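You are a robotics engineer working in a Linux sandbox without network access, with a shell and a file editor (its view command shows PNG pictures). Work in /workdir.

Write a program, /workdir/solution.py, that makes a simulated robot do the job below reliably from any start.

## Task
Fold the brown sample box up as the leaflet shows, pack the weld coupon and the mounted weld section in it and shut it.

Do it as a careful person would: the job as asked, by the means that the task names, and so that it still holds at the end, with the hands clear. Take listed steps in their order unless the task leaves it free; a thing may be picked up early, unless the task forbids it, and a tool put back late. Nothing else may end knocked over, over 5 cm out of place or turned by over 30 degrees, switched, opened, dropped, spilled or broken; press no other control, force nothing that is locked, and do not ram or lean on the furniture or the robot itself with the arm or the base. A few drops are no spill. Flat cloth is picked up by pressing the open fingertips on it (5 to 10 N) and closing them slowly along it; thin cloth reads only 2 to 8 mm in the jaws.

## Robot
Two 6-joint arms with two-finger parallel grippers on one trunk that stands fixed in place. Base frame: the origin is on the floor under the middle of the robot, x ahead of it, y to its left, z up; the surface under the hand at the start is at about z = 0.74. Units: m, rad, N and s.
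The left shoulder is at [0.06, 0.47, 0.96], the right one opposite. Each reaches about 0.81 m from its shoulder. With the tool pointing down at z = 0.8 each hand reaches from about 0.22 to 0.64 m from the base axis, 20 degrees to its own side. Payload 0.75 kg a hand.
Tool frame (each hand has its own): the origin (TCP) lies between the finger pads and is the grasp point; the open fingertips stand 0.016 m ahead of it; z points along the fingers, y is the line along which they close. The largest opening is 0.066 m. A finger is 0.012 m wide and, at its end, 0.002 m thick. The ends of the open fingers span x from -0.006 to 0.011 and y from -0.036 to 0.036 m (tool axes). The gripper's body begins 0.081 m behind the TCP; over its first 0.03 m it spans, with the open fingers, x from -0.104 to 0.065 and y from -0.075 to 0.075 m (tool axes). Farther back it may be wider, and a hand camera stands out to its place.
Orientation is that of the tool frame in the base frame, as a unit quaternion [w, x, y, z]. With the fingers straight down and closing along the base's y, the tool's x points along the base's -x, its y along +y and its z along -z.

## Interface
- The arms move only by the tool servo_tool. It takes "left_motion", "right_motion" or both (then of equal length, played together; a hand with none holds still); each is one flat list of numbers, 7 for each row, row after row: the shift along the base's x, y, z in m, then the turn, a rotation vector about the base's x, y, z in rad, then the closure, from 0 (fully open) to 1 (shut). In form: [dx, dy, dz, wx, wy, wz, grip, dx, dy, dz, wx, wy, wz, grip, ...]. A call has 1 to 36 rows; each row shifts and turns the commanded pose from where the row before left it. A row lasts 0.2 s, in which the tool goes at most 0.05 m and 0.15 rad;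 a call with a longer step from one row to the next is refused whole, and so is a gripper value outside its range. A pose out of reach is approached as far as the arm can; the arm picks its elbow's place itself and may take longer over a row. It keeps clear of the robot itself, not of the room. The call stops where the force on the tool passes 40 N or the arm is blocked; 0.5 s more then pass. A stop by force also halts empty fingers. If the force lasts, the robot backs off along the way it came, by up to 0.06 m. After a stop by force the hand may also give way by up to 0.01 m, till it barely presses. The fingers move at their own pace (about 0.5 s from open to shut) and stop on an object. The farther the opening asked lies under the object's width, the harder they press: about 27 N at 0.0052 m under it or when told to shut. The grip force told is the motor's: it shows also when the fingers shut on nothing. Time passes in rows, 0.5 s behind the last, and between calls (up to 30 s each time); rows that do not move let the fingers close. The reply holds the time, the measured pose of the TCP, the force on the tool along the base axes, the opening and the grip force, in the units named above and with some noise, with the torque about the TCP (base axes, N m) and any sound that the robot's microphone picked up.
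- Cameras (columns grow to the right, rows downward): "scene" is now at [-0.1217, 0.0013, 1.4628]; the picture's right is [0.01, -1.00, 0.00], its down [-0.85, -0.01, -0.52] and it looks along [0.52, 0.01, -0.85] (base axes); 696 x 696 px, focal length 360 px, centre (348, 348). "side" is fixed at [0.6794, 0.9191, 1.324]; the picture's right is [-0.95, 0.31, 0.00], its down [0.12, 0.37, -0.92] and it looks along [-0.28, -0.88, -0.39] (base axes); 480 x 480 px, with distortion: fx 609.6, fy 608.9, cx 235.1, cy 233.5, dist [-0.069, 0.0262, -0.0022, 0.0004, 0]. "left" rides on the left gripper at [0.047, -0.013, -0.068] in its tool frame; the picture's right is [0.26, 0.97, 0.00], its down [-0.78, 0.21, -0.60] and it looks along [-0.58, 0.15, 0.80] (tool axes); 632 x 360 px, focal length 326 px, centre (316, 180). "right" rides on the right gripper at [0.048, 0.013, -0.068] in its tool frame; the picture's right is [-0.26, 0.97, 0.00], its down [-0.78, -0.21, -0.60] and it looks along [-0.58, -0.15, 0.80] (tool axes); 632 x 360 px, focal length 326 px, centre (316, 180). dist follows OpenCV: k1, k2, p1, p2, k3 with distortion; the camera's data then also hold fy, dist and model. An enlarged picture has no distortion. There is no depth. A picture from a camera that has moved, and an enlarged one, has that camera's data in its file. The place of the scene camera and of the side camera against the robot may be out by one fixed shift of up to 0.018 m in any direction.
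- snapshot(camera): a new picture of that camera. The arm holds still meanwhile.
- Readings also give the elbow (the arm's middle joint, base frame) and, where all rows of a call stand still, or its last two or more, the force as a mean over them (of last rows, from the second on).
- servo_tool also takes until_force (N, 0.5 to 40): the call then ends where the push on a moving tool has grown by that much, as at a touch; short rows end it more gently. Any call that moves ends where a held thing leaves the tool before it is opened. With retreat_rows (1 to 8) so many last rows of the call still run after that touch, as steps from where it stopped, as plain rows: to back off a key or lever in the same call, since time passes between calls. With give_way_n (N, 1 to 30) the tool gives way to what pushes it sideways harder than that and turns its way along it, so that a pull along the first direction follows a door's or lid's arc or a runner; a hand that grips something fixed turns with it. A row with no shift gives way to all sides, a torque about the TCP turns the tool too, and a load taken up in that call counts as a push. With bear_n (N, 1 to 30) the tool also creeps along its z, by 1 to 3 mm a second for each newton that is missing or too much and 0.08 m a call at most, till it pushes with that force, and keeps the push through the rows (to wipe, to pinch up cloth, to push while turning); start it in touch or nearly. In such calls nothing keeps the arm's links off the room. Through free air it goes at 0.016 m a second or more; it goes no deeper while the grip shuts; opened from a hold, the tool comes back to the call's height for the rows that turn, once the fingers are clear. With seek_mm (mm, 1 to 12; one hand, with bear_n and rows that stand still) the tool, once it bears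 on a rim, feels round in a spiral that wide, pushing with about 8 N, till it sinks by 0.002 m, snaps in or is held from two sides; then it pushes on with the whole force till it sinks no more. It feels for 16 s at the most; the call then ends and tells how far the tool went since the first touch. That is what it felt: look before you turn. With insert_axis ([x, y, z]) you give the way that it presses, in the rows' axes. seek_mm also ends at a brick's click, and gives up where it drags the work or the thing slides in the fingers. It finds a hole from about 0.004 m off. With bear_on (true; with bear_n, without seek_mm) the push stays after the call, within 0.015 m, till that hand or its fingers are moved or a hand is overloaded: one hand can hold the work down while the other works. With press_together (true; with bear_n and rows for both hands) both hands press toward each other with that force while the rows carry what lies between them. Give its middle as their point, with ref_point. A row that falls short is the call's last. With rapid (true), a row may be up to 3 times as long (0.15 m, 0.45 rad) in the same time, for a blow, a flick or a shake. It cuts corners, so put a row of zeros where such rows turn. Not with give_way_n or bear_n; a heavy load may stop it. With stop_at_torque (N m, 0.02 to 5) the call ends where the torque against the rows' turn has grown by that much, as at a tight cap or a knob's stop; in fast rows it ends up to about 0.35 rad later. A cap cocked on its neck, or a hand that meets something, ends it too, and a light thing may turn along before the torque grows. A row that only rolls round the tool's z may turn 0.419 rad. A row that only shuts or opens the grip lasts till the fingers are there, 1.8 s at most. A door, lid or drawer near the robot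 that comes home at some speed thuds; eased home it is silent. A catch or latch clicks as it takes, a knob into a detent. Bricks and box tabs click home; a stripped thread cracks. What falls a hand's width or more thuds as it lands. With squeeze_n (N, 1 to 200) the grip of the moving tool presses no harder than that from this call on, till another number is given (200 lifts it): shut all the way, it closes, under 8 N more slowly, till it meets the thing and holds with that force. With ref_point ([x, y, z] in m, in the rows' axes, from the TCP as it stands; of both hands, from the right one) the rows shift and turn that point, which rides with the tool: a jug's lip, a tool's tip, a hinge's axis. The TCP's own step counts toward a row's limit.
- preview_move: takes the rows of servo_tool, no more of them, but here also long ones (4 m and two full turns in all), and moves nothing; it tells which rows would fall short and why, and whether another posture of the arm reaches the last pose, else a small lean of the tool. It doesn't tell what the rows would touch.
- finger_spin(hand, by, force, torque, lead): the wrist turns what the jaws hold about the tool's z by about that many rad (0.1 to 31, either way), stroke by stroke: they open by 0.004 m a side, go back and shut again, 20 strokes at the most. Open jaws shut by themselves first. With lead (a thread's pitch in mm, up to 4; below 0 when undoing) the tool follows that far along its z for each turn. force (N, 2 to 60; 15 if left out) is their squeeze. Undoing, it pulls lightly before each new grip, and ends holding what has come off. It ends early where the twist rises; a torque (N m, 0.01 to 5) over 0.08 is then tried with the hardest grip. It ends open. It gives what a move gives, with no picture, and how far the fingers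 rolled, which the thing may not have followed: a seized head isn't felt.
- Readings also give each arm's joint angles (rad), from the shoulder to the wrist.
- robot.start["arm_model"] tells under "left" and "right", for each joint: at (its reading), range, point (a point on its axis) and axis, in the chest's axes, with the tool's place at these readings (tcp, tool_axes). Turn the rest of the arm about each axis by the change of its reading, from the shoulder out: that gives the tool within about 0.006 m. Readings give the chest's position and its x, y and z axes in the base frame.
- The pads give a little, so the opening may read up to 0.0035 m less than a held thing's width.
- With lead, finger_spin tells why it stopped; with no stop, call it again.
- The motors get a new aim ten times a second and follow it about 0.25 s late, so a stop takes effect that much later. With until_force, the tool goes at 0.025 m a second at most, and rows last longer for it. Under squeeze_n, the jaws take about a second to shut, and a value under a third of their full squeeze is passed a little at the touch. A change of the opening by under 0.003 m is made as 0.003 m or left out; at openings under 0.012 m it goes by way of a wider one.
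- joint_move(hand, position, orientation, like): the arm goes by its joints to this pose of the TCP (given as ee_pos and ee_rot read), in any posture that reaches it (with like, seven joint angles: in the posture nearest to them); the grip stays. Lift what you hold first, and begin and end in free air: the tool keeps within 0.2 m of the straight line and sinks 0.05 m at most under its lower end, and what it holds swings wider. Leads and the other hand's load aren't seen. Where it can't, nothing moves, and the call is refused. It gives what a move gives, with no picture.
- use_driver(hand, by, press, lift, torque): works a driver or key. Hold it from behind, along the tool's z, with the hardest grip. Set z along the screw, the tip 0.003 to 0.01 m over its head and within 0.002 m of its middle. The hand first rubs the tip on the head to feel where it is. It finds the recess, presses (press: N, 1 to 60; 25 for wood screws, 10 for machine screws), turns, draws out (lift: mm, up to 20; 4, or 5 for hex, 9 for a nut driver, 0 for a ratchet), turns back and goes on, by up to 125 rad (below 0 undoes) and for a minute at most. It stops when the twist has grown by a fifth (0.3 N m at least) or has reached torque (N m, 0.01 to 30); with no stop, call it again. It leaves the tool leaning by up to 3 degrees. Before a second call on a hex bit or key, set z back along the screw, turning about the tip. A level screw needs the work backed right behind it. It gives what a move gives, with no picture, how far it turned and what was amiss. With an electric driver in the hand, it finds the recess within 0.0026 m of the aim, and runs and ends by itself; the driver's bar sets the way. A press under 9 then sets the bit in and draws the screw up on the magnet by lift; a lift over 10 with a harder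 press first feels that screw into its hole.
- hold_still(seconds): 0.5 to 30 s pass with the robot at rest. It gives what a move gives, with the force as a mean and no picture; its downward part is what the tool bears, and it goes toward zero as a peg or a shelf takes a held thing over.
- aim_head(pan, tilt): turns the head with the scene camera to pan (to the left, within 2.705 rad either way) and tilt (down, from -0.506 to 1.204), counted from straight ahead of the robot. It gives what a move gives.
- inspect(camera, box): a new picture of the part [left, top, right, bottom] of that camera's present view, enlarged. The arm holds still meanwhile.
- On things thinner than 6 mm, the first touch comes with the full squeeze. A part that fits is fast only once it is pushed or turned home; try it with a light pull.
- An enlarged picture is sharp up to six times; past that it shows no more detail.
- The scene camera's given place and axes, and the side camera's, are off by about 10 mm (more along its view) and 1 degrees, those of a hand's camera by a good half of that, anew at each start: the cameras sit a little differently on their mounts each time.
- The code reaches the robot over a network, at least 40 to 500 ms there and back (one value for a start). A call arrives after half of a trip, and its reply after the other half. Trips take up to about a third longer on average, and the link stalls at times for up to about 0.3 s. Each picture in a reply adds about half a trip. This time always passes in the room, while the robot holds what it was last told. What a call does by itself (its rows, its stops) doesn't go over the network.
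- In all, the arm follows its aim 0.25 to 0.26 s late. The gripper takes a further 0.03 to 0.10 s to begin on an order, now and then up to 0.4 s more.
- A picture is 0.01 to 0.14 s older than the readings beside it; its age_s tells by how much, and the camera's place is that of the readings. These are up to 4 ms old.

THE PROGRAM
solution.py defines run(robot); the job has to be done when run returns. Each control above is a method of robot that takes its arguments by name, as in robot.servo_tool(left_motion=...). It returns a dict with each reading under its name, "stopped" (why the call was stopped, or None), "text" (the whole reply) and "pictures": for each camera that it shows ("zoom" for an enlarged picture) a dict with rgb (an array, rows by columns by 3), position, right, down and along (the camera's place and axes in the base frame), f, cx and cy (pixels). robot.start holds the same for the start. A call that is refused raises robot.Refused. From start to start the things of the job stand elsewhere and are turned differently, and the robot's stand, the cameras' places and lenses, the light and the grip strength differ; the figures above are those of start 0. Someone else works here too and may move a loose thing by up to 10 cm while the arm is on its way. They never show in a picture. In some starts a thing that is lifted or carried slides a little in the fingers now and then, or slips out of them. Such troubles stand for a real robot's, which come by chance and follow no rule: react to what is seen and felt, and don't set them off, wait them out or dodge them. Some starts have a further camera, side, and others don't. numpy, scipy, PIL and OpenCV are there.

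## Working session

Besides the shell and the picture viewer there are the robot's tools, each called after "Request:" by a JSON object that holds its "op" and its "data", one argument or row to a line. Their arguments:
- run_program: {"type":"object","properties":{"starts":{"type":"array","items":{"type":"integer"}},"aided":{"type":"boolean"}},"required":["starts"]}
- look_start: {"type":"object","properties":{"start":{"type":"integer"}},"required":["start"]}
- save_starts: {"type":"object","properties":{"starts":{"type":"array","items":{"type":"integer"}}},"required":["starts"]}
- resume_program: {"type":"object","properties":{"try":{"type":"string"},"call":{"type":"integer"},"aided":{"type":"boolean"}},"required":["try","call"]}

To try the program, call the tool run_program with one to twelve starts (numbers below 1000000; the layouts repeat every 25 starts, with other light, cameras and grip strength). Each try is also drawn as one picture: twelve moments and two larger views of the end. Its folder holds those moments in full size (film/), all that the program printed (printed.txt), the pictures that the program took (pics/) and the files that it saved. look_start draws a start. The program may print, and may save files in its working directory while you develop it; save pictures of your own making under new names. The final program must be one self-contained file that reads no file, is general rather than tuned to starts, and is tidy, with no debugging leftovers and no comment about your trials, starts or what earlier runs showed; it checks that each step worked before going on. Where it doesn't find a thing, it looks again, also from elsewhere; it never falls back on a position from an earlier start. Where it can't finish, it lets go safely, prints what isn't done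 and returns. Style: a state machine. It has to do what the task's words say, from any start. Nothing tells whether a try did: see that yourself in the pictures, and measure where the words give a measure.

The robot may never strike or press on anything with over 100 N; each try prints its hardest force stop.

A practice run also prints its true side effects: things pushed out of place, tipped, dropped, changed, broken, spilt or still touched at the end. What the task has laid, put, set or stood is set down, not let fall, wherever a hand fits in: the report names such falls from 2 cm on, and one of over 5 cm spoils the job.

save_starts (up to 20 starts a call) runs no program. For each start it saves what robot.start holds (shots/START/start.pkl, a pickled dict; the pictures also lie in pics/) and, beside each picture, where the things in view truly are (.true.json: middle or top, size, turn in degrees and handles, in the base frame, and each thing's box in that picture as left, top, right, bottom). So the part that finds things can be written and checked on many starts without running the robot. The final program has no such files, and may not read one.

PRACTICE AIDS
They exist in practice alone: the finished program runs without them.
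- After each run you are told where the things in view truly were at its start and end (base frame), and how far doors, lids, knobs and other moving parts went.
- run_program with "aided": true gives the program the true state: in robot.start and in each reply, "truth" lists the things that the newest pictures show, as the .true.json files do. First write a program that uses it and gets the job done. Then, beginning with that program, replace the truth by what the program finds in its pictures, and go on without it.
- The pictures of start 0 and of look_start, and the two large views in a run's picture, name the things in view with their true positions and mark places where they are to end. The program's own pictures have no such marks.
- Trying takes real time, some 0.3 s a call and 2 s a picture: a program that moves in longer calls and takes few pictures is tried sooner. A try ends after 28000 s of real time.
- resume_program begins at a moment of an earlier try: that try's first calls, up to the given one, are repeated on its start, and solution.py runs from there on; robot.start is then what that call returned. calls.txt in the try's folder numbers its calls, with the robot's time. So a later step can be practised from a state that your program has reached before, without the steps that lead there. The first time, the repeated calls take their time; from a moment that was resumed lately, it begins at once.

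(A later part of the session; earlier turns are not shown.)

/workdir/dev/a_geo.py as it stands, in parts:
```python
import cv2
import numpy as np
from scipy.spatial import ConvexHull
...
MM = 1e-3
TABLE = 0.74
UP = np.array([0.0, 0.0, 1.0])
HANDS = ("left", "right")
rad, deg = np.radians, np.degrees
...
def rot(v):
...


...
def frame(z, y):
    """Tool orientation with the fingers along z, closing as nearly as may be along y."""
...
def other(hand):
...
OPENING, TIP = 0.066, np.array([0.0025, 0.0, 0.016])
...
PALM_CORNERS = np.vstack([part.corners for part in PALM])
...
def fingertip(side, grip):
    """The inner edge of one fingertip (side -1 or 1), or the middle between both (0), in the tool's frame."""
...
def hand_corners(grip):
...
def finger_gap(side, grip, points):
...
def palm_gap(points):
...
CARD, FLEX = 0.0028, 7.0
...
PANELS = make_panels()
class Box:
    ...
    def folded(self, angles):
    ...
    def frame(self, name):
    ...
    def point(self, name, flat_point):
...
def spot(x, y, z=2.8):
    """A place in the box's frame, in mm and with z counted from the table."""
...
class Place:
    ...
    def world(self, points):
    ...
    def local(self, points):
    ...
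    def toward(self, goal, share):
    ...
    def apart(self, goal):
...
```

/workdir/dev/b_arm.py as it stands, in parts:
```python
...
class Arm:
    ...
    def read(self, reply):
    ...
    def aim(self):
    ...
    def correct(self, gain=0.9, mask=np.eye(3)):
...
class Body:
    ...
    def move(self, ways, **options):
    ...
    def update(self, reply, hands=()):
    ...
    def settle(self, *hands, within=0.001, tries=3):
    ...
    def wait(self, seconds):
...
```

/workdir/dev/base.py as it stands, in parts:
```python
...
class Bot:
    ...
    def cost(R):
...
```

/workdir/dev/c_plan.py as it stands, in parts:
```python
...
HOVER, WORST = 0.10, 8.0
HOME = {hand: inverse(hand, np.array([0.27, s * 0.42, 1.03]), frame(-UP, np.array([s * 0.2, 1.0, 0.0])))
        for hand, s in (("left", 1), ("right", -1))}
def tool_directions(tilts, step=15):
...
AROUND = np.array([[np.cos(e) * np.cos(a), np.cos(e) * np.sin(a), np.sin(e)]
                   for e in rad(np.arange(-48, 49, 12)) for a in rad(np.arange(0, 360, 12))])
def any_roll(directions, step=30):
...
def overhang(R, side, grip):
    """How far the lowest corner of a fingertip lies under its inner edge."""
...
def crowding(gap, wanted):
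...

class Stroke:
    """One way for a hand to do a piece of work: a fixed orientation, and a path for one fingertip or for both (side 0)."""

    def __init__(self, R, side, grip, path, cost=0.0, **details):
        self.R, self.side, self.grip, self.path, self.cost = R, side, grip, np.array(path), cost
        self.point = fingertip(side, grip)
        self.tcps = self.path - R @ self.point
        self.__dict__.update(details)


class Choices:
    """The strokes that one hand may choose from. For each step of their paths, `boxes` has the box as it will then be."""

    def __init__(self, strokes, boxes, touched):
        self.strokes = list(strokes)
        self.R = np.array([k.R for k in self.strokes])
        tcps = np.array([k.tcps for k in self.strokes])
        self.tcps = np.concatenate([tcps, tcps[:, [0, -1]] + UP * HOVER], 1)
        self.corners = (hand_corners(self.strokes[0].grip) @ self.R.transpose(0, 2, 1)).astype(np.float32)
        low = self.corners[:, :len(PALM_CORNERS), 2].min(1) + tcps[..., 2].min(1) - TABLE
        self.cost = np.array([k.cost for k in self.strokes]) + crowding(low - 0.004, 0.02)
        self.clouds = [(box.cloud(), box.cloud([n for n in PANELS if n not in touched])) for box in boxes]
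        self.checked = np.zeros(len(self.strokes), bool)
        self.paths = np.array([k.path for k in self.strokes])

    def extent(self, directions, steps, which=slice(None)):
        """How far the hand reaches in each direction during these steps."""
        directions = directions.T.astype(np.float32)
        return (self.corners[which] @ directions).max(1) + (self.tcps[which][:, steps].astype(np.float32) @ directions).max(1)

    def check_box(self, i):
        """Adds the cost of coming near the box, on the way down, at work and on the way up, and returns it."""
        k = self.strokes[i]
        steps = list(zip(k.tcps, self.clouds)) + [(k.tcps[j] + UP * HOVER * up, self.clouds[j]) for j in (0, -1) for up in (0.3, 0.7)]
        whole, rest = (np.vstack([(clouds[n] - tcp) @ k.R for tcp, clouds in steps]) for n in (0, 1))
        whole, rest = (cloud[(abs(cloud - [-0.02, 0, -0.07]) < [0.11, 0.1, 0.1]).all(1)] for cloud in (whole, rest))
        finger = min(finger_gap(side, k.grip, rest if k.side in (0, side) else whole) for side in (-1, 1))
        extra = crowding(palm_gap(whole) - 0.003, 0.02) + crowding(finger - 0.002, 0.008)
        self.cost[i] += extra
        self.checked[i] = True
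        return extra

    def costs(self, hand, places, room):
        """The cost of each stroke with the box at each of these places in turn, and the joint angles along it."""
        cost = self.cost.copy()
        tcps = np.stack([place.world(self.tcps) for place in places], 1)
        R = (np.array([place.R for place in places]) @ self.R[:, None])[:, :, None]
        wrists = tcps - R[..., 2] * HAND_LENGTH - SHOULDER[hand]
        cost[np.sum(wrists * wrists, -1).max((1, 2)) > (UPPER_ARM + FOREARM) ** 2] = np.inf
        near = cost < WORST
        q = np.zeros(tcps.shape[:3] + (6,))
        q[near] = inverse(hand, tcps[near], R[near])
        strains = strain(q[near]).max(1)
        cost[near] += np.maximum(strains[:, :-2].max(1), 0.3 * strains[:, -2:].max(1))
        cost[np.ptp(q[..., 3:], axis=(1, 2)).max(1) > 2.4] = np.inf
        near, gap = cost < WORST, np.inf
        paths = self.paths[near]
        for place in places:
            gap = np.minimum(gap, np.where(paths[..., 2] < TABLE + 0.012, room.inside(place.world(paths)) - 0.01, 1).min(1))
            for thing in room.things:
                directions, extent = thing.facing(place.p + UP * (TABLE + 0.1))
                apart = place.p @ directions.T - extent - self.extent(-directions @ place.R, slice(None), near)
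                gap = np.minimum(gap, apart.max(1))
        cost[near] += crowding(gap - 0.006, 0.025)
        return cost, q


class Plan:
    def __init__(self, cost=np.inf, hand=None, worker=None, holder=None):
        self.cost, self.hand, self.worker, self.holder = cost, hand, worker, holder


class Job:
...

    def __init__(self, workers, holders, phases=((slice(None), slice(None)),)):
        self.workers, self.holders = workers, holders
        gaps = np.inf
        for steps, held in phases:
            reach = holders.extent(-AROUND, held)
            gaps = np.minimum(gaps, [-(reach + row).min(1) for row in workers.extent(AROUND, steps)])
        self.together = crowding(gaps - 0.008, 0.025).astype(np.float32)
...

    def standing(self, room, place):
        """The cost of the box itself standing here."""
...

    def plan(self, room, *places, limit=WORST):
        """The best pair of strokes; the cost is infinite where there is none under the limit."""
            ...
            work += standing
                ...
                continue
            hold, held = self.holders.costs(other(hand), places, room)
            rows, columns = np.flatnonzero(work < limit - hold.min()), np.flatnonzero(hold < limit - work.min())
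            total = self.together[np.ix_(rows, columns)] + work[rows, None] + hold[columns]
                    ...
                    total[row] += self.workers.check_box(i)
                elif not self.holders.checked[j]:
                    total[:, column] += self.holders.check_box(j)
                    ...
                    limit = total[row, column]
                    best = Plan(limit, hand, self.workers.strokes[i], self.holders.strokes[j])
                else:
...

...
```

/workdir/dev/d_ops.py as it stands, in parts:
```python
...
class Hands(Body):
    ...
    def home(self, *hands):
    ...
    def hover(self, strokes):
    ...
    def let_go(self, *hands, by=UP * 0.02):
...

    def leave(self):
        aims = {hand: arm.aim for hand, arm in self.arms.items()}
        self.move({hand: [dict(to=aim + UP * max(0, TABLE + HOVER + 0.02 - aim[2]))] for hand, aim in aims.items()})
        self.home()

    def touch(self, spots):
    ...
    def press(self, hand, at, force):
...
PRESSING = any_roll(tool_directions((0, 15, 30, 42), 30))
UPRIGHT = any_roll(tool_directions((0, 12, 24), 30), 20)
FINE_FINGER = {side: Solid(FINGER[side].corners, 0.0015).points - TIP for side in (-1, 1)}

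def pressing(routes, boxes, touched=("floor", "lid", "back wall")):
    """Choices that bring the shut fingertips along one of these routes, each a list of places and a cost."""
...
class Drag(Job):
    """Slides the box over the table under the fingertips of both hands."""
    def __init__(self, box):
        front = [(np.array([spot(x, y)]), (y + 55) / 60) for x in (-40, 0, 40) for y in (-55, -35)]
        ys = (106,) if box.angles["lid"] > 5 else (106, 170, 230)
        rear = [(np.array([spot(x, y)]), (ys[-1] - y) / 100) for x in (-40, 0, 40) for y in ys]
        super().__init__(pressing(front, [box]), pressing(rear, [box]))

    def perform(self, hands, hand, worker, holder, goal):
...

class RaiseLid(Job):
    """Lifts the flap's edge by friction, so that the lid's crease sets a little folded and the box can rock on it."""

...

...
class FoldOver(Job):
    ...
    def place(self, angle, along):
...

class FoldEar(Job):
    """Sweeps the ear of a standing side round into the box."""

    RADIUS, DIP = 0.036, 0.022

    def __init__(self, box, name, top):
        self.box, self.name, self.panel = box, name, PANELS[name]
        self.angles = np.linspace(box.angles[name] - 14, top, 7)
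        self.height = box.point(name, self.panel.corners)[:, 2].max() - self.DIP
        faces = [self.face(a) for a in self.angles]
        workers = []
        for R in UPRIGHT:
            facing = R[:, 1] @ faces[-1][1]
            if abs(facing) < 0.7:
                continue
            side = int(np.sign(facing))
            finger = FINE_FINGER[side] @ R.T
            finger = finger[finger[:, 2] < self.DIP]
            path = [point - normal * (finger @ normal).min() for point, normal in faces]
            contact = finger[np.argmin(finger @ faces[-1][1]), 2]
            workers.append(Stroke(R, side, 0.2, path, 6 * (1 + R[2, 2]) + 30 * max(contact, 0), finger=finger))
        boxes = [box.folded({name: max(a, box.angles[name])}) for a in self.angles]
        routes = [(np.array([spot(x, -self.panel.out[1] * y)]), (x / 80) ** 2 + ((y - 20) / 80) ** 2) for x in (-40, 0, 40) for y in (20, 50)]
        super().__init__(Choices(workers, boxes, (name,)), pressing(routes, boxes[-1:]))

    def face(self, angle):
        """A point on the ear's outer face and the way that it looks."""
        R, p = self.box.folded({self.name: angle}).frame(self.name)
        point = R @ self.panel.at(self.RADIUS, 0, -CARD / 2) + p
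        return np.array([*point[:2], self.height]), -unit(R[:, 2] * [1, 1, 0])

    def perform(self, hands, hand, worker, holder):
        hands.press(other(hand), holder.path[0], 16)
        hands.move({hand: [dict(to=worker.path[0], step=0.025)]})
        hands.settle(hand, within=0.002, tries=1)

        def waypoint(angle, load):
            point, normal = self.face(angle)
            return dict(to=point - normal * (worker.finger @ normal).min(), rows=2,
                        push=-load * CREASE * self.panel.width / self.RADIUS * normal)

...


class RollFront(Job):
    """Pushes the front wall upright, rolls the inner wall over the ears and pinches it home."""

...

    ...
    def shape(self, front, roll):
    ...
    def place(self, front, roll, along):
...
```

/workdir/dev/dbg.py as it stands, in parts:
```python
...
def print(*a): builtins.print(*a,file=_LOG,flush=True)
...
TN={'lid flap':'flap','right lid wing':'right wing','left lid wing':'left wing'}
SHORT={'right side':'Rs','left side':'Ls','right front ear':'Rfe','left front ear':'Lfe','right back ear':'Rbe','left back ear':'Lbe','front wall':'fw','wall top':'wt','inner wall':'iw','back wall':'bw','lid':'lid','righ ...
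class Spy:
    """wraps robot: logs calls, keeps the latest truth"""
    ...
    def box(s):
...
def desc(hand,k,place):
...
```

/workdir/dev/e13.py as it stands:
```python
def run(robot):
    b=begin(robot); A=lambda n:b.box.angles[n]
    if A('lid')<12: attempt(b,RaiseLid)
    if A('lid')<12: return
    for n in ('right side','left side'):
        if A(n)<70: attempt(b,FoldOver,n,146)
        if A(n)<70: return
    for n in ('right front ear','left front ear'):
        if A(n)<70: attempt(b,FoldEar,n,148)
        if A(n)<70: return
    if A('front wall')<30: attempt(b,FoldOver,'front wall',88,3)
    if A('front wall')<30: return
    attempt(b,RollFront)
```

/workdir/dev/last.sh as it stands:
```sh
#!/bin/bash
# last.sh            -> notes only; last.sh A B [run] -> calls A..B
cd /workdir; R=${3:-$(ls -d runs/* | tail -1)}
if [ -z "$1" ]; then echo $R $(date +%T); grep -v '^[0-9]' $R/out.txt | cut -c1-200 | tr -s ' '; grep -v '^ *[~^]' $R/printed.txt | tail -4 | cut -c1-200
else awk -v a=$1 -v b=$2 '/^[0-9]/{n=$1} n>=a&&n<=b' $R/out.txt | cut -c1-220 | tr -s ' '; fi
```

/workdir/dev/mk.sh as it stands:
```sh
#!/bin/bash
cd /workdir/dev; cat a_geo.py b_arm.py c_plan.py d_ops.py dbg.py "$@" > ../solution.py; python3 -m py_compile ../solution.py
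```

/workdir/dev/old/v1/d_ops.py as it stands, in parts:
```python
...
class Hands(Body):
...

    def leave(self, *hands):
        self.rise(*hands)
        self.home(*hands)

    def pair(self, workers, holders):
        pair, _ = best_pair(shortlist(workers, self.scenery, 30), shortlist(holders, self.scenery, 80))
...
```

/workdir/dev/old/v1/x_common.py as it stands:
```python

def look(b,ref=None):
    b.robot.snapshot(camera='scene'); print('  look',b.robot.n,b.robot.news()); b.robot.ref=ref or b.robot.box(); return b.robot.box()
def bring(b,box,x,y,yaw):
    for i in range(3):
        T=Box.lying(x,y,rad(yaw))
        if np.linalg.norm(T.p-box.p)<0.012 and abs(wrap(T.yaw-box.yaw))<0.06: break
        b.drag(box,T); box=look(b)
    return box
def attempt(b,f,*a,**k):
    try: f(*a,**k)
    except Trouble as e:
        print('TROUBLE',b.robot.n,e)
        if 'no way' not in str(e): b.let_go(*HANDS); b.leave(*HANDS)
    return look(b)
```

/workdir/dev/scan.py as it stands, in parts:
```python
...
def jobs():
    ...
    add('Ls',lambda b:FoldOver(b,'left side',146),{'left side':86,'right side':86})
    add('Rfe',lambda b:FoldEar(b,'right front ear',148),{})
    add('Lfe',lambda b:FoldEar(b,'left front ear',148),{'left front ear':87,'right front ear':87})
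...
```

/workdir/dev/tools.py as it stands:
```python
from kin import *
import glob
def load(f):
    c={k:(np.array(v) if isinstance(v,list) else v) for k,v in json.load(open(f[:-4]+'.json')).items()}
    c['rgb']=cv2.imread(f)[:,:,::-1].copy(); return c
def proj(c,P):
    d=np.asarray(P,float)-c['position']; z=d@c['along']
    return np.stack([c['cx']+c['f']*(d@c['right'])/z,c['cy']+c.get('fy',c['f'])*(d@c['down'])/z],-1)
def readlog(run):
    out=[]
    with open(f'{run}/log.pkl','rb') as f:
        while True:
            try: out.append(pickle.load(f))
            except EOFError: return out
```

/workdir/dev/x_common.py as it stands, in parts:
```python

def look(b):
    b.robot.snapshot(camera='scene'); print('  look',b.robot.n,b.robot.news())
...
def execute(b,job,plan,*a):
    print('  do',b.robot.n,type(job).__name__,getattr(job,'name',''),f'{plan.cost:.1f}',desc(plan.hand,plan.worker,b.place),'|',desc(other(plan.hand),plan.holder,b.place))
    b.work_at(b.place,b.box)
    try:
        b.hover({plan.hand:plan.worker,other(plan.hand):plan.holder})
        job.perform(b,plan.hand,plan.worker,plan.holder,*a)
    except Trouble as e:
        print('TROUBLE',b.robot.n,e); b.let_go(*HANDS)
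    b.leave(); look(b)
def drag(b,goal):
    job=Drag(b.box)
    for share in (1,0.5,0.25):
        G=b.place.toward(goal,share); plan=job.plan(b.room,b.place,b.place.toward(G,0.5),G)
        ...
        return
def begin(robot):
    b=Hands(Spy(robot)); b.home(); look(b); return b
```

```bash
cd /workdir/dev; ./last.sh 112 124 | cut -c1-170; echo; ./last.sh 156 176 | cut -c1-150; tail -3 ../runs/025_start10/calls.txt | cut -c1-150
```

```text
112 travel l[43 -56 104] e[3 -1 1] F[-2 -9 0] | r[-41 106 102] e[-1 0 0] F[6 1 1] 
113 touch l[41 -57 12] e[1 -2 1] F[0 1 2] | r[-41 106 11] e[-1 0 1] F[-1 0 2] 
114 settle l[40 -56 10] e[0 -1 -1] F[0 -2 1] 
115 touch l[40 -55 4] e[0 0 -1] F[-1 -6 2] | r[-40 105 4] e[0 -1 -1] F[4 0 2] 
116 touch l[40 -55 3] e[0 0 1] F[0 -9 4] | r[-41 106 4] e[-1 0 2] F[4 1 5] 
117 touch l[40 -54 3] e[0 1 4] F[-1 -10 8] | r[-41 106 3] e[-1 0 5] F[9 1 8] box=(385,-44,-147.0,0) 
118 perform l[40 -54 3] e[0 1 0] F[0 -5 16] | r[-42 106 3] e[-2 0 0] F[0 1 16] 
119 perform l[-23 -52 3] e[11 -1 0] F[6 -10 15] | r[-3 130 3] e[0 4 0] F[-11 0 5] lid=22.6 box=(394,-55,-161.0,0) 
120 perform l[-24 -51 3] e[9 0 0] F[7 -5 18] | r[-2 131 3] e[0 5 0] F[-9 2 6] box=(395,-55,-162.0,0) 
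121 let_go l[-26 -50 25] e[-1 0 2] F[1 2 -4] | r[-2 131 22] e[0 0 -1] F[0 0 -3] box=(396,-55,-162.0,0) 
122 leave l[-26 -51 124] e[-2 0 4] F[-1 -1 -2] | r[-3 131 119] e[-1 0 -1] F[0 0 -3] 
123 travel l[-154 -435 280] e[-7 21 6] F[-2 3 1] | r[297 257 274] e[-1 0 0] F[-3 2 1] 
124 travel l[-146 -455 276] e[1 1 2] F[-3 3 2] | r[297 257 273] e[-1 0 -1] F[-2 2 0] 
 look 125 lid=22.6 box=(396,-55,-162.0,0)
 here inf best 1.0 (420,-40,175) 8s
 do 125 Drag 0.0 l dir0 tilt0 q[-60 57 56 0 67 102] | r dir0 tilt0 q[38 49 72 0 59 80]

156 travel l[129 -106 127] e[2 1 2] F[2 -4 0] w52 | r[-1 51 102] e[-1 1 -1] F[5 4 0] 
157 touch r[-2 51 12] e[-2 1 0] F[0 1 1] 
158 settle r[-1 50 11] e[-1 0 -1] F[-1 -2 1] 
159 touch r[-1 49 7] e[-1 -1 2] F[2 2 5] box=(419,-40,-180.0,0) 
160 touch r[-1 49 7] e[-1 -1 4] F[4 4 7] 
161 press r[-1 49 7] e[-1 -1 0] F[0 0 20] 
162 perform l[127 -106 28] e[0 1 2] F[-1 1 2] w52 
163 settle l[128 -107 25] e[1 0 0] F[-1 0 1] w52 
164 sweep l[104 -117 26] e[-2 1 1] F[5 -4 1] w52 Rfe=9.4 Rs=89.1 
165 sweep l[93 -119 26] e[3 1 1] F[5 -5 1] w52 Rfe=11.1 Rs=99.3 
166 sweep l[75 -112 24] e[3 -1 -1] F[8 -8 3] w52 iw=2.9 wt=1.5 fw=-5.8 bw=1.5 Rs=124.0 box=(419,-40,-180.0,1) 
167 sweep l[64 -88 26] e[5 3 1] F[6 -7 3] w52 iw=1.0 wt=0.1 Rfe=0.1 fw=-0.0 bw=0.1 Rs=132.9 box=(423,-43,179.0,0) 
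168 sweep l[63 -65 26] e[3 4 1] F[5 -8 2] w52 Rfe=-1.4 Rs=134.4 
169 sweep l[71 -53 25] e[-2 -3 -1] F[5 -9 4] w52 Rs=125.6 
170 settle l[75 -48 25] e[2 2 -1] F[4 -5 2] w52 Rs=121.8 
171 settle l[75 -48 24] e[2 3 -1] F[-1 1 2] w52 
172 settle l[74 -48 24] e[1 3 -1] F[-2 5 2] w52 Rs=123.3 
173 sweep 
174 sweep l[68 -102 30] e[1 4 5] F[-2 7 -2] w52 Rfe=1.5 Rs=122.1 box=(424,-43,178.0,0) 
175 let_go l[68 -100 51] e[0 2 1] F[-1 1 -4] w52 | r[-3 55 23] e[1 3 -3] F[-1 -1 -3] Rs=82.1 box=(435,-50,174.0,0) 
176 leave l[69 -101 121] e[0 2 1] F[-1 0 -3] w52 | r[-6 53 121] e[-2 1 1] F[0 1 -4] 
224 523.2 s servo_tool
225 527.7 s servo_tool
226 528.0 s snapshot
```

```bash
cd /workdir/dev; python3 - <<'E'
s=open('c_plan.py').read()
a=s.index('class Stroke:'); b=s.index('    def costs(')
s=s[:a]+'''class Stroke:
    """One way for a hand to do a piece of work: a path for one fingertip or for the middle between both (side 0).

    The orientation and the grip are given once, or for each step of the path.
    """

    def __init__(self, R, side, grip, path, cost=0.0, **details):
        self.turns, self.grips = np.reshape(R, (-1, 3, 3)), np.atleast_1d(grip)
        self.R, self.side, self.grip, self.path, self.cost = self.turns[0], side, self.grips[0], np.array(path), cost
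        self.point = fingertip(side, self.grip)
        self.tcps = self.path - (self.turns @ np.array([fingertip(side, g) for g in self.grips])[..., None])[..., 0]
        self.__dict__.update(details)


class Choices:
    """The strokes that one hand may choose from. For each step of their paths, `boxes` has the box as it will then be."""

    def __init__(self, strokes, boxes, touched):
        self.strokes = list(strokes)
        self.paths = np.array([k.path for k in self.strokes])
        steps = np.r_[np.arange(len(boxes)), 0, -1]
        self.tcps = np.array([k.tcps[steps] for k in self.strokes])
        self.tcps[:, -2:] += UP * HOVER
        self.R, self.grips = np.array([k.turns for k in self.strokes]), self.strokes[0].grips
        if self.R.shape[1] > 1:
            self.R, self.grips = self.R[:, steps], np.resize(self.grips, len(boxes))[steps]
        self.corners = (np.array([hand_corners(g) for g in self.grips]) @ np.swapaxes(self.R, -1, -2)).astype(np.float32)
        low = (self.corners[:, :, :len(PALM_CORNERS), 2].min(2) + self.tcps[..., 2]).min(1) - TABLE
        self.cost = np.array([k.cost for k in self.strokes]) + crowding(low - 0.004, 0.02)
        self.clouds = [(box.cloud(), box.cloud([n for n in PANELS if n not in touched])) for box in boxes]
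        self.checked = np.zeros(len(self.strokes), bool)

    def extent(self, directions, steps, which=slice(None)):
        """How far the hand reaches in each direction during these steps."""
        directions = directions.T.astype(np.float32)
        return ((self.corners[which] @ directions).max(2) + self.tcps[which].astype(np.float32) @ directions)[:, steps].max(1)

    def check_box(self, i):
        """Adds the cost of coming near the box, on the way down, at work and on the way up, and returns it."""
        k, palm, finger = self.strokes[i], np.inf, np.inf
        for j, up in [(j, 0) for j in range(len(k.path))] + [(j, up) for j in (0, -1) for up in (0.3, 0.7)]:
            R, grip = k.turns[j % len(k.turns)], k.grips[j % len(k.grips)]
            whole, rest = ((cloud - k.tcps[j] - UP * HOVER * up) @ R for cloud in self.clouds[j])
            whole, rest = (cloud[(abs(cloud - [-0.02, 0, -0.07]) < [0.11, 0.1, 0.1]).all(1)] for cloud in (whole, rest))
            palm = min(palm, palm_gap(whole))
            finger = min(finger, *(finger_gap(side, grip, rest if k.side in (0, side) else whole) for side in (-1, 1)))
        extra = crowding(palm - 0.003, 0.02) + crowding(finger - 0.002, 0.008)
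        self.cost[i] += extra
        self.checked[i] = True
        return extra

'''+s[b:]
s=s.replace("R = (np.array([place.R for place in places]) @ self.R[:, None])[:, :, None]","R = np.array([place.R for place in places])[:, None] @ self.R[:, None]")
a=s.index('    def __init__(self, workers, holders, phases'); b=s.index('    def standing(')
s=s[:a]+'''    def __init__(self, workers, holders=None, phases=((slice(None), slice(None)),)):
        self.workers, self.holders = workers, holders
        gaps = np.full((len(workers.strokes), 1), np.inf)
        for steps, held in phases if holders else ():
            reach = holders.extent(-AROUND, held)
            gaps = np.minimum(gaps, [-(reach + row).min(1) for row in workers.extent(AROUND, steps)])
        self.together = crowding(gaps - 0.008, 0.025).astype(np.float32)
        cloud = np.vstack([whole for choices in (workers, holders) if choices for whole, _ in choices.clouds])
        self.sweep = cloud[np.unique((cloud / 0.012).round(), axis=0, return_index=True)[1]]

'''+s[b:]
s=s.replace('''            hold, held = self.holders.costs(other(hand), places, room)
''','''            hold, held = np.zeros(1), np.broadcast_to(HOME[other(hand)], (1, 1, 3, 6))
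            if self.holders:
                hold, held = self.holders.costs(other(hand), places, room)
''').replace("elif not self.holders.checked[j]:","elif self.holders and not self.holders.checked[j]:").replace("self.workers.strokes[i], self.holders.strokes[j])","self.workers.strokes[i], self.holders and self.holders.strokes[j])")
s=s.replace('''        self.cost, self.hand, self.worker, self.holder = cost, hand, worker, holder
''','''        self.cost, self.hand, self.worker, self.holder = cost, hand, worker, holder
        self.strokes = {hand: worker, other(hand): holder} if holder else {hand: worker}
''')
open('c_plan.py','w').write(s)

s=open('d_ops.py').read()
s=s.replace('''    def leave(self):
        aims = {hand: arm.aim for hand, arm in self.arms.items()}
        self.move({hand: [dict(to=aim + UP * max(0, TABLE + HOVER + 0.02 - aim[2]))] for hand, aim in aims.items()})
        self.home()
''','''    def leave(self, *hands):
        aims = {hand: self.arms[hand].aim for hand in hands}
        self.move({hand: [dict(to=aim + UP * max(0, TABLE + HOVER + 0.02 - aim[2]))] for hand, aim in aims.items()})
        self.home(*hands)
''')
s=s.replace('''        front = [(np.array([spot(x, y)]), (y + 55) / 60) for x in (-40, 0, 40) for y in (-55, -35)]
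        ys = (106,) if box.angles["lid"] > 5 else (106, 170, 230)
        rear = [(np.array([spot(x, y)]), (ys[-1] - y) / 100) for x in (-40, 0, 40) for y in ys]
        super().__init__(pressing(front, [box]), pressing(rear, [box]))
''','''        front = [(np.array([spot(x, y)]), (y + 158) / 100) for x in (-40, 0, 40) for y in (-158, -106)]
        ys = (106,) if box.angles["lid"] > 5 else (106, 200)
        rear = [(np.array([spot(x, y)]), (ys[-1] - y) / 200) for x in (-40, 0, 40) for y in ys]
        super().__init__(pressing(front, [box], PANELS), pressing(rear, [box]))
''')
s=s.replace('''class RaiseLid(Job):''','''class Carry(Job):
    """Pinches a standing wall and slides the box by it."""

    def __init__(self, box, walls):
        strokes = []
        for name in walls:
            normal = box.frame(name)[0][:, 2]
            for along in (-0.04, 0, 0.04):
                at = box.point(name, PANELS[name].at(0.028, along, 0.0034 * (name == "front wall")))
                for skew in (0, 15, -15, 30, -30):
                    z = rot(normal * rad(skew)) @ -(box.frame(name)[0] @ PANELS[name].out)
                    strokes += [Stroke(frame(z, side * normal), 0, 0.4, [at], (skew / 30) ** 2) for side in (-1, 1)]
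        super().__init__(Choices(strokes, [box], (*walls, "wall top", "inner wall")))

    def perform(self, hands, hand, worker, holder, goal):
        arm, start = hands.arms[hand], hands.arms[hand].work
        hands.move({hand: [dict(to=worker.path[0], step=0.03)]})
        hands.settle(hand, within=0.002, tries=1)
        hands.move({hand: [dict(grip=1.0, rows=3)]})
        steps = [start.toward(goal, share) for share in np.linspace(0, 1, 2 + int(start.apart(goal) / 0.03))[1:]]
        hands.move({hand: [dict(to=start.local(b.world(worker.path[0])) + UP * 0.002, R=start.R.T @ b.R @ worker.R) for b in steps]})
        hands.settle(hand, within=0.003, tries=1)
        hands.move({hand: [dict(grip=0.4, rows=2)]})


class RaiseLid(Job):''')
a=s.index('class FoldEar(Job):'); b=s.index('class RollFront(Job):')
s=s[:a]+'''class FoldEar(Job):
    """Sweeps the ear of a standing side round, low down so that the side stays up, and pinches it against the side."""

    RADIUS, PINCH_AT = 0.042, 0.03
    STAGES = ((None, 28, 1.0, 8), (0, 28, 1.0, 8), (25, 26, 1.0, 10), (50, 14, 1.0, 12), (62, 0, 0.05, 14), (90, 0, 0.05, 14),
              (118, 0, 0.05, 16))

    def __init__(self, box, name, top):
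        self.name, panel = name, PANELS[name]
        inward, along = -PANELS[panel.parent].out, -panel.out
        hinge = box.point(panel.parent, panel.hinge)
        hinge = hinge + (UP * TABLE - UP * hinge[2]) + inward * (-0.0915 - hinge @ inward)
        opening = (self.PINCH_AT + 0.008) * np.tan(rad(180 - top)) + CARD
        self.pinch = 1 - opening / OPENING
        angles = [min(box.angles[name], 0) - 16 if a is None else a for a, *_ in self.STAGES]
        grips = [stage[2] for stage in self.STAGES] + [self.pinch]
        self.normals = [inward * np.cos(a) + along * np.sin(a) for a in rad(angles)]
        workers = []
        for rake, twist, side in product((-12, 0, 12, 24), (-15, 0, 15, 30), (-1, 1)):
            closing = side * (inward * np.cos(rad(twist)) - along * np.sin(rad(twist)))
            turns, path = [], []
            for (_, tilt, grip, height), a, normal in zip(self.STAGES, rad(angles), self.normals):
                R = frame(inward * np.tan(rad(tilt)) + along * np.tan(rad(rake)) - UP, closing)
                finger = FINE_FINGER[side] @ R.T
                ahead = (finger[finger[:, 2] < 0.047 - height * MM] @ normal).max()
                turns.append(R)
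                path.append(hinge + (inward * np.sin(a) - along * np.cos(a)) * self.RADIUS - normal * (ahead + CARD / 2)
                            + UP * (height * MM + overhang(R, side, grip)) - R @ (fingertip(side, grip) - TIP))
            turns.append(frame(along * np.tan(rad(rake)) - UP, side * inward))
            path.append(hinge + along * (self.PINCH_AT + 0.015 * np.sin(rad(rake))) + inward * (opening - CARD) / 2 + UP * 0.018)
            workers.append(Stroke(turns, 0, grips, path, ((rake - 14) / 22) ** 2 + (twist / 30) ** 2))
        boxes = [box.folded({name: max(a, box.angles[name])}) for a in [*angles, top]]
        routes = [(np.array([inward * x + along * y + spot(0, 0)]), ((x - 0.02) / 0.1) ** 2 + (y / 0.1) ** 2)
                  for x in (0, 0.05) for y in (-0.03, 0.01, 0.05)]
        super().__init__(Choices(workers, boxes, (name, panel.parent)), pressing(routes, boxes[-1:]))

    def perform(self, hands, hand, worker, holder):
        hands.press(other(hand), holder.path[0], 16)
        hands.move({hand: [dict(to=worker.path[0] + UP * 0.02), dict(to=worker.path[0], step=0.01)]})
        hands.settle(hand, within=0.002, tries=1)
        way = [dict(to=to, R=R, grip=grip, push=2 * normal, rows=3)
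               for to, R, grip, normal in zip(worker.path, worker.turns, worker.grips, self.normals)]
        for part in (way[1:3], way[3:5], way[5:]):
            hands.move({hand: part})
            hands.arms[hand].correct(0.7)
        hands.move({hand: [dict(to=worker.path[-1], R=worker.turns[-1], grip=self.pinch, push=np.zeros(3), rows=5)]})
        hands.wait(2)
        hands.move({hand: [dict(to=worker.path[-2], grip=worker.grips[-2], rows=3), dict(to=worker.path[-3], rows=2)]})
        hands.let_go(*HANDS)


'''+s[b:]
s=s.replace('UPRIGHT = any_roll(tool_directions((0, 12, 24), 30), 20)\n','')
open('d_ops.py','w').write(s)
s=open('a_geo.py').read()
s=s.replace("import cv2\n","from itertools import product\n\nimport cv2\n")
open('a_geo.py','w').write(s)
s=open('x_common.py').read()
s=s.replace("""desc(plan.hand,plan.worker,b.place),'|',desc(other(plan.hand),plan.holder,b.place))""","""*[desc(h,k,b.place)+' |' for h,k in plan.strokes.items()])""")
s=s.replace("b.hover({plan.hand:plan.worker,other(plan.hand):plan.holder})","b.hover(plan.strokes)").replace("b.let_go(*HANDS)\n    b.leave();","b.let_go(*plan.strokes)\n    b.leave(*plan.strokes);")
s=s.replace("    job=Drag(b.box)\n","    A=b.box.angles; walls=[n for n in ('left side','right side') if 70<A[n]<110]+['front wall']*(A['inner wall']>80)\n    job=Carry(b.box,walls) if walls else Drag(b.box)\n")
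open('x_common.py','w').write(s)
E
sed -i "s/ear',148/ear',160/g" scan.py e13.py; export OMP_NUM_THREADS=1 OPENBLAS_NUM_THREADS=1; time python3 scan.py Rfe Lfe Rbe Lbe roll | grep -v '^.... *\(320\|370\|420\|470\)'
```

```text
        105       120       135       150       165       180       195       210       225       240       255      
Rfe 395 ......... ......... ......... ......... .ccd.dcc. ......... ......... ......... ......... ......... .........
Rfe 445 ......... ......... ......... ..bbbbbb. .cbbbcbc. .cbbcc... ......... ......... ......... ......... .........
Rfe 495 ......... ......... ......... ......... ..dbbcb.. ..cbbd... ..bbc.... ......... ......... ......... .........
Rfe 520 ......... ......... ......... ......... ..dd..... ..cbb.... ..c...... ......... ......... ......... .........  32x2664 0s 2s
Lfe 345 ......... ......... ......... ......... ......... ....bbaab .cbaaaaac .bbbbbbbd ......... ......... .........
Lfe 395 ......... ......... ......... ......... ......... ......bbd ...aaaabd .bbaaaab. .baaaab.. .bd...... .........
Lfe 445 ......... ......... ......... ......... ......... ......... ....cbbd. ..bbbc... .d....... ......... .........
Rbe 345 ......... ......... ......... ......... ......... ......... ......... ..333.... .2111221. .300000.. .200003..
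Rbe 395 ......... ......... ......... ......... ......... ......... .....333. ...22321. .321111.. .23...... .........
Rbe 445 ......... ......... ......... ......... ......... .....323. .....213. ....23... ......... ......... .........
Rbe 495 ......... ......... ......... ......... ......3.. .....33.. ....33... ......... ......... ......... .........  32x2664 0s 5s
Lbe 345 ......... ......... ......... ......... ......... .1112.... ......... ......... ......... ......... ......d..
Lbe 395 ......... ......... ......... ......... ..0012... .32...... ......... ......... ......... ......... .........
Lbe 445 ......... ......... ......... ..31122.. ..22..... ......... ......... ......... ......... ......... .........
Lbe 495 ......... ....323.. ...3223.. ...223... ......... ......... ......... ......... ......... ......... .........
Lbe 520 ....212.. ....223.. ....32... ....3.... ......... ......... ......... ......... ......... ......... .........  32x2664 0s 3s
roll345 ......... ......... ......... ......... ......... .aaaaaaaa .aaaaaaaa .baaaaaab ......... ......... .........
roll395 ......... ......... ......... ......... .baaaaaab .baaaaaab .caaaaaaa ..aaaaaab .caaaaab. .d....... .........
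roll445 ......... ......... ......... .cbaaaaab .bbaaaaab .caaaaaab ..aaaaaac ..baabd.. ......... ......... .........
roll495 ......... ......... ...bbbbc. ..cbaaab. ..bbaaab. ..baaaab. ..caabc.. ......... ......... ......... .........
roll520 ......... ......... ......... ...bbbd.. ..cbaaab. ..cbaaab. ......... ......... ......... ......... .........  60x2664 0s 5s
real	0m12.288s
user	0m17.517s
sys	0m0.785s
```

```bash
cd /workdir/dev; sed -n '201,204p' ../runs/025_start10/calls.txt; ./mk.sh x_common.py e13.py; cat > fk.sh <<'E'
#!/bin/bash
# fk.sh x y yaw name=angle ... : dry run
cd /workdir/dev; OMP_NUM_THREADS=1 OPENBLAS_NUM_THREADS=1 python3 fake.py 10 "$@" 2>&1 | tail -8; grep -v '^[0-9]' /tmp/fake/out.txt | grep -v look | head -${N:-8} | cut -c1-170
E
chmod +x fk.sh; ./fk.sh 0.418 -0.042 180 box_lid=22 left_side=89 right_side=82
```

```text
201 478.2 s servo_tool
202 479.5 s servo_tool
203 479.8 s snapshot
204 484.9 s servo_tool
  here inf best 1.9 (460,-80,175) 4s
  do 2 Carry  0.0 r dir180 tilt8 q[59 35 94 -9 47 -25] |
  here inf best 1.9 (460,-80,175) 5s
  do 13 Carry  0.0 r dir180 tilt8 q[59 35 94 -9 47 -25] |
  here inf best 1.9 (460,-80,175) 4s
  do 24 Carry  0.0 r dir180 tilt8 q[59 35 94 -9 47 -25] |
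  here inf best 1.9 (460,-80,175) 5s
NO WAY FoldEar ('right front ear', 148)
```

```bash
cd /workdir/dev; sed -i 's/FoldEar,n,148/FoldEar,n,160/' e13.py; ./mk.sh x_common.py e13.py; ./fk.sh 0.46 -0.08 175 box_lid=22 left_side=89 right_side=82
```

```text
  do 2 FoldEar right front ear 1.0 l dir158 tilt30 q[-62 38 101 46 23 -10] | r dir-90 tilt30 q[31 51 74 37 42 41] |
```

Request:
{"op": "resume_program", "data": {
  "try": "025_start10",
  "call": 203,
  "aided": true
}}

```text
start 10: the program crashed; ended at 481 s after 2 calls; force stops 0; side effects: none; picture: runs/026_start10/film.png
truly, at the start (base frame, m): brown sample box middle [0.433, -0.084, 0.741], turned 180.0 degrees; weld coupon middle [0.434, 0.28, 0.749], turned 43.0 degrees; brown sample box inside top [0.433, -0.085, 0.743], turned 180.0 degrees; mounted weld section middle [0.581, 0.296, 0.749], turned -99.0 degrees; brown sample box right side middle [0.317, -0.084, 0.741], turned to 0.0 degrees (shut 90.0, open 0.0); brown sample box right back ear middle [0.318, -0.189, 0.741], turned to 0.0 degrees (shut 90.0, open 0.0); brown sample box right front ear middle [0.318, 0.024, 0.741], turned to -0.0 degrees (shut 90.0, open 0.0); brown sample box back wall middle [0.433, -0.19, 0.741], turned to -0.0 degrees (shut 90.0, open 0.0); brown sample box front wall middle [0.433, 0.022, 0.741], turned to -0.0 degrees (shut 90.0, open 0.0); brown sample box wall top middle [0.433, 0.049, 0.741], turned to -0.0 degrees (shut 90.0, open 0.0); brown sample box inner wall middle [0.433, 0.076, 0.741], turned to 0.0 degrees (shut 90.0, open 0.0); brown sample box right lid wing middle [0.328, -0.293, 0.741], turned to 0.0 degrees (shut 90.0, open 0.0); brown sample box left side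 middle [0.549, -0.084, 0.741], turned to 0.0 degrees (shut 90.0, open 0.0); brown sample box lid middle [0.433, -0.29, 0.741], turned to 0.0 degrees (shut 90.0, open 0.0); brown sample box left back ear middle [0.549, -0.189, 0.741], turned to 0.0 degrees (shut 90.0, open 0.0); brown sample box left front ear middle [0.549, 0.024, 0.741], turned to -0.0 degrees (shut 90.0, open 0.0)
truly, at the end (base frame, m): brown sample box middle [0.418, -0.042, 0.742], turned -180.0 degrees; weld coupon middle [0.434, 0.28, 0.749], turned 43.0 degrees; brown sample box inside top [0.418, -0.044, 0.743], turned -180.0 degrees; mounted weld section middle [0.581, 0.296, 0.749], turned -99.0 degrees; brown sample box lid flap middle [0.42, -0.331, 0.808], turned to 1.0 degrees (shut 90.0, open 0.0); brown sample box right lid wing middle [0.314, -0.246, 0.772], turned to 0.2 degrees (shut 90.0, open 0.0); brown sample box lid middle [0.419, -0.242, 0.771], turned to 22.5 degrees (shut 90.0, open 0.0); brown sample box right back ear middle [0.323, -0.148, 0.765], turned to -0.7 degrees (shut 90.0, open 0.0); brown sample box left lid wing middle [0.525, -0.244, 0.772], turned to 0.1 degrees (shut 90.0, open 0.0); brown sample box back wall middle [0.418, -0.148, 0.742], turned to -0.0 degrees (shut 90.0, open 0.0); brown sample box inner wall middle [0.416, 0.118, 0.742], turned to -0.0 degrees (shut 90.0, open 0.0); brown sample box right front ear middle [0.321, 0.065, 0.765], turned to -0.6 degrees (shut 90.0, open 0.0)
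truly, parts that move: brown sample box right side turns from 90 (shut) to 0 (open) degrees: 0 at the start, 0 to 138.6 on the way, 80.7 at the end; brown sample box right back ear turns from 90 (shut) to 0 (open) degrees: 0 at the start, -8.4 to 0.3 on the way, -0.7 at the end; brown sample box right front ear turns from 90 (shut) to 0 (open) degrees: -0 at the start, -8.4 to 0.2 on the way, -0.6 at the end; brown sample box back wall turns from 90 (shut) to 0 (open) degrees: -0 at the start, -2.5 to 0.2 on the way, -0 at the end; brown sample box front wall turns from 90 (shut) to 0 (open) degrees: -0 at the start, -0 to 0.1 on the way, 0.1 at the end; brown sample box wall top turns from 90 (shut) to 0 (open) degrees: -0 at the start, -0 to -0 on the way, -0 at the end; brown sample box inner wall turns from 90 (shut) to 0 (open) degrees: 0 at the start, 0 to 0 on the way, -0 at the end; brown sample box right lid wing turns from 90 (shut) to 0 (open) degrees: 0 at the start, 0 to 0.2 on the way, 0.2 at the end
Traceback (most recent call last):
  File "solution.py", line 1140, in run
    if A(n)<70: attempt(b,FoldOver,n,146)
                ~~~~~~~^^^^^^^^^^^^^^^^^^
  File "solution.py", line 1129, in attempt
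    if c<plan.cost-0.3*k and k<3: drag(b,P); continue
                                  ~~~~^^^^^
  File "solution.py", line 1117, in drag
    job=Carry(b.box,walls) if walls else Drag(b.box)
                                         ~~~~^^^^^^^
  File "solution.py", line 797, in __init__
    super().__init__(pressing(front, [box], PANELS), pressing(rear, [box]))
                     ~~~~~~~~^^^^^^^^^^^^^^^^^^^^^^
  File "solution.py", line 765, in pressing
    return Choices((Stroke(R, 0, 1.0, path + lift, cost + 1.5 * (1 + R[2, 2]))
  File "solution.py", line 519, in __init__
    self.clouds = [(box.cloud(), box.cloud([n for n in PANELS if n not in touched])) for box in boxes]
                                 ~~~~~~~~~^^^^^^^^^^^^^^^^^^^^^^^^^^^^^^^^^^^^^^^^^
  File "solution.py", line 260, in cloud
    return np.vstack([self.point(name, PANELS[name].points) for name in names])
           ~~~~~~~~~^^^^^^^^^^^^^^^^^^^^^^^^^^^^^^^^^^^^^^^^^^^^^^^^^^^^^^^^^^^
ValueError: need at least one array to concatenate
```

```bash
/workdir/dev/last.sh
```

```text
runs/026_start10 01:26:59
 look 2 fl=1.0 lid=22.5 box=(418,-42,-180.0,0)
 here inf best 2.6 (480,-120,165) 7s
    return np.vstack([self.point(name, PANELS[name].points) for name in names])
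    return _nx.concatenate(arrs, 0, dtype=dtype, casting=casting)
ValueError: need at least one array to concatenate
```

```bash
cd /workdir/dev; python3 - <<'E'
from tools import readlog
L=readlog('../runs/025_start10')
for i in (2,60,170): print(L[i]['call'],list(L[i]['pics']),len(L[i].get('truth',[])))
s=open('d_ops.py').read()
s=s.replace("pressing(front, [box], PANELS)",'pressing(front, [box], ("floor", "front wall", "wall top", "inner wall"))')
open('d_ops.py','w').write(s)
s=open('x_common.py').read()
s=s.replace("def begin(robot):\n    b=Hands(Spy(robot));","def begin(robot,**known):\n    b=Hands(Spy(robot))\n    for k,v in known.items(): b.robot.T.setdefault('brown sample box '+{v:k for k,v in TN.items()}.get(LONG[k],LONG[k]),{'now':v})\n   ")
s=s.replace("def look(b):","LONG={v:k for k,v in SHORT.items()}\ndef look(b):")
open('x_common.py','w').write(s)
E
tail -4 x_common.py; ls ../runs/025_start10/pics | wc -l; sed -i 's/b=begin(robot)/b=begin(robot,Rs=81,Ls=89,Lfe=-21,Lbe=-21)/' e13.py;  ./mk.sh x_common.py e13.py; ./fk.sh 0.46 -0.08 175 box_lid=22 left_side=89 right_side=82
```

```text
snapshot ['scene'] 14
servo_tool [] 16
servo_tool [] 16
def begin(robot,**known):
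    b=Hands(Spy(robot))
    for k,v in known.items(): b.robot.T.setdefault('brown sample box '+{v:k for k,v in TN.items()}.get(LONG[k],LONG[k]),{'now':v})
    b.home(); look(b); return b
22
  do 2 FoldEar right front ear 1.0 l dir158 tilt30 q[-62 38 101 46 23 -10] | r dir-90 tilt30 q[31 51 74 37 42 41] |
```

Request:
{"op": "resume_program", "data": {
  "try": "025_start10",
  "call": 203,
  "aided": true
}}

```text
start 10: the program ran to its end; ended at 540 s after 29 calls; force stops 0; side effects: none; picture: runs/027_start10/film.png
truly, at the start (base frame, m): brown sample box middle [0.433, -0.084, 0.741], turned 180.0 degrees; weld coupon middle [0.434, 0.28, 0.749], turned 43.0 degrees; brown sample box inside top [0.433, -0.085, 0.743], turned 180.0 degrees; mounted weld section middle [0.581, 0.296, 0.749], turned -99.0 degrees; brown sample box right side middle [0.317, -0.084, 0.741], turned to 0.0 degrees (shut 90.0, open 0.0); brown sample box right back ear middle [0.318, -0.189, 0.741], turned to 0.0 degrees (shut 90.0, open 0.0); brown sample box right front ear middle [0.318, 0.024, 0.741], turned to -0.0 degrees (shut 90.0, open 0.0); brown sample box back wall middle [0.433, -0.19, 0.741], turned to -0.0 degrees (shut 90.0, open 0.0); brown sample box front wall middle [0.433, 0.022, 0.741], turned to -0.0 degrees (shut 90.0, open 0.0); brown sample box wall top middle [0.433, 0.049, 0.741], turned to -0.0 degrees (shut 90.0, open 0.0); brown sample box inner wall middle [0.433, 0.076, 0.741], turned to 0.0 degrees (shut 90.0, open 0.0); brown sample box right lid wing middle [0.328, -0.293, 0.741], turned to 0.0 degrees (shut 90.0, open 0.0); brown sample box left side middle [0.549, -0.084, 0.741], turned to 0.0 degrees (shut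 90.0, open 0.0); brown sample box lid middle [0.433, -0.29, 0.741], turned to 0.0 degrees (shut 90.0, open 0.0); brown sample box left back ear middle [0.549, -0.189, 0.741], turned to 0.0 degrees (shut 90.0, open 0.0); brown sample box left front ear middle [0.549, 0.024, 0.741], turned to -0.0 degrees (shut 90.0, open 0.0)
truly, at the end (base frame, m): brown sample box middle [0.489, -0.107, 0.742], turned 170.0 degrees; weld coupon middle [0.434, 0.28, 0.749], turned 43.0 degrees; brown sample box inside top [0.489, -0.109, 0.743], turned 170.0 degrees; mounted weld section middle [0.581, 0.296, 0.749], turned -99.0 degrees; brown sample box lid flap middle [0.44, -0.392, 0.807], turned to 1.0 degrees (shut 90.0, open 0.0); brown sample box right lid wing middle [0.351, -0.29, 0.772], turned to 0.2 degrees (shut 90.0, open 0.0); brown sample box lid middle [0.455, -0.305, 0.77], turned to 22.2 degrees (shut 90.0, open 0.0); brown sample box right back ear middle [0.377, -0.195, 0.765], turned to -1.0 degrees (shut 90.0, open 0.0); brown sample box left lid wing middle [0.558, -0.326, 0.772], turned to 0.1 degrees (shut 90.0, open 0.0); brown sample box back wall middle [0.471, -0.211, 0.742], turned to 0.1 degrees (shut 90.0, open 0.0); brown sample box right side middle [0.396, -0.091, 0.766], turned to 82.2 degrees (shut 90.0, open 0.0); brown sample box left back ear middle [0.572, -0.226, 0.765], turned to -21.4 degrees (shut 90.0, open 0.0)
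truly, parts that move: brown sample box right side turns from 90 (shut) to 0 (open) degrees: 0 at the start, 0 to 105.2 on the way, 82.2 at the end; brown sample box right back ear turns from 90 (shut) to 0 (open) degrees: 0 at the start, -1 to 0 on the way, -1 at the end; brown sample box right front ear turns from 90 (shut) to 0 (open) degrees: -0 at the start, -0.6 to 35.4 on the way, 14.9 at the end; brown sample box back wall turns from 90 (shut) to 0 (open) degrees: -0 at the start, -0.3 to 2.2 on the way, 0.1 at the end; brown sample box front wall turns from 90 (shut) to 0 (open) degrees: -0 at the start, -9.5 to 0.1 on the way, -0.4 at the end; brown sample box wall top turns from 90 (shut) to 0 (open) degrees: -0 at the start, -0 to 6.9 on the way, 0.7 at the end; brown sample box inner wall turns from 90 (shut) to 0 (open) degrees: 0 at the start, 0 to 1.5 on the way, 1.4 at the end; brown sample box right lid wing turns from 90 (shut) to 0 (open) degrees: 0 at the start, 0 to 0.2 on the way, 0.2 at the end
```

```bash
/workdir/dev/last.sh
```

```text
runs/027_start10 01:50:57
 look 2 fl=1.0 lid=22.5 Rs=81 Ls=89 Lfe=-21 Lbe=-21 box=(418,-42,-180.0,0)
 here inf best 1.8 (460,-80,175) 5s
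 do 2 Carry 0.0 r dir180 tilt9 q[60 35 95 -11 47 -23] |
 look 11 Rs=78.7 box=(461,-80,175.0,0)
 do 11 FoldEar right front ear 1.0 l dir158 tilt30 q[-62 38 101 46 23 -9] | r dir-90 tilt30 q[31 51 74 37 43 41] |
 look 29 Rbe=-1.0 iw=1.4 Rfe=14.9 Rs=82.2 box=(489,-107,170.0,0)
```

```bash
cd /workdir/dev; ./last.sh 12 28 | cut -c1-190; ls ../runs/027_start10/film; python3 mont.py 4 330 ../runs/027_start10/film/*.png 2>/dev/null
```

```text
12 travel l[113 -118 110] e[3 -1 1] F[3 -4 1] | r[-52 10 105] e[-2 0 0] F[6 4 0] 
13 touch r[-50 11 12] e[0 1 0] F[3 2 3] 
14 touch r[-52 10 8] e[-2 0 1] F[3 3 2] 
15 touch r[-52 10 8] e[-2 0 4] F[4 4 5] 
16 press r[-53 10 7] e[-3 0 -1] F[-2 -2 18] 
17 perform l[113 -118 10] e[3 -2 1] F[1 -2 2] 
18 settle l[111 -117 8] e[1 0 -1] F[2 -2 2] 
19 perform l[76 -117 12] e[-2 1 1] F[4 -5 2] Rfe=26.4 Rs=88.8 
20 perform l[94 -112 17] e[1 0 1] F[10 -11 4] w62 Rfe=34.3 Rs=96.8 fw=-2.7 wt=2.5 box=(473,-87,171.0,1) 
21 perform l[73 -80 18] e[-9 -15 1] F[17 -24 12] w61 bw=2.2 Rfe=35.4 Rs=105.2 fw=-9.5 wt=6.9 box=(490,-115,174.0,2) 
22 perform l[91 -34 17] e[7 11 -1] F[6 -7 1] w16 Rbe=-1.0 bw=0.1 Rfe=15.5 Rs=86.6 fw=0.1 wt=1.3 box=(489,-123,180.0,0) 
23 perform box=(489,-122,180.0,0) 
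24 perform l[102 -62 15] e[22 26 0] F[-3 9 -1] w62 iw=1.5 Rs=102.9 fw=-1.9 box=(482,-106,174.0,0) 
25 let_go l[103 -63 37] e[0 -1 2] F[0 0 -4] w62 | r[-73 34 29] e[2 1 1] F[-2 -3 -4] Rs=82.2 fw=-0.4 box=(489,-107,170.0,0) 
26 leave l[103 -63 122] e[1 -1 2] F[1 -1 -4] w62 | r[-75 33 123] e[0 0 3] F[-1 0 -3] 
27 travel l[236 -482 276] e[0 -1 2] F[-3 0 1] w62 | r[161 355 277] e[-2 -1 3] F[-4 -1 1] 
28 home r[161 356 277] e[-2 0 3] F[-1 0 2] 
 look 29 Rbe=-1.0 iw=1.4 Rfe=14.9 Rs=82.2 box=(489,-107,170.0,0)
00_480s.png
01_480s.png
02_480s.png
03_481s.png
04_481s.png
05_503s.png
06_503s.png
07_531s.png
08_531s.png
09_540s.png
10_540s.png
11_540s.png
```

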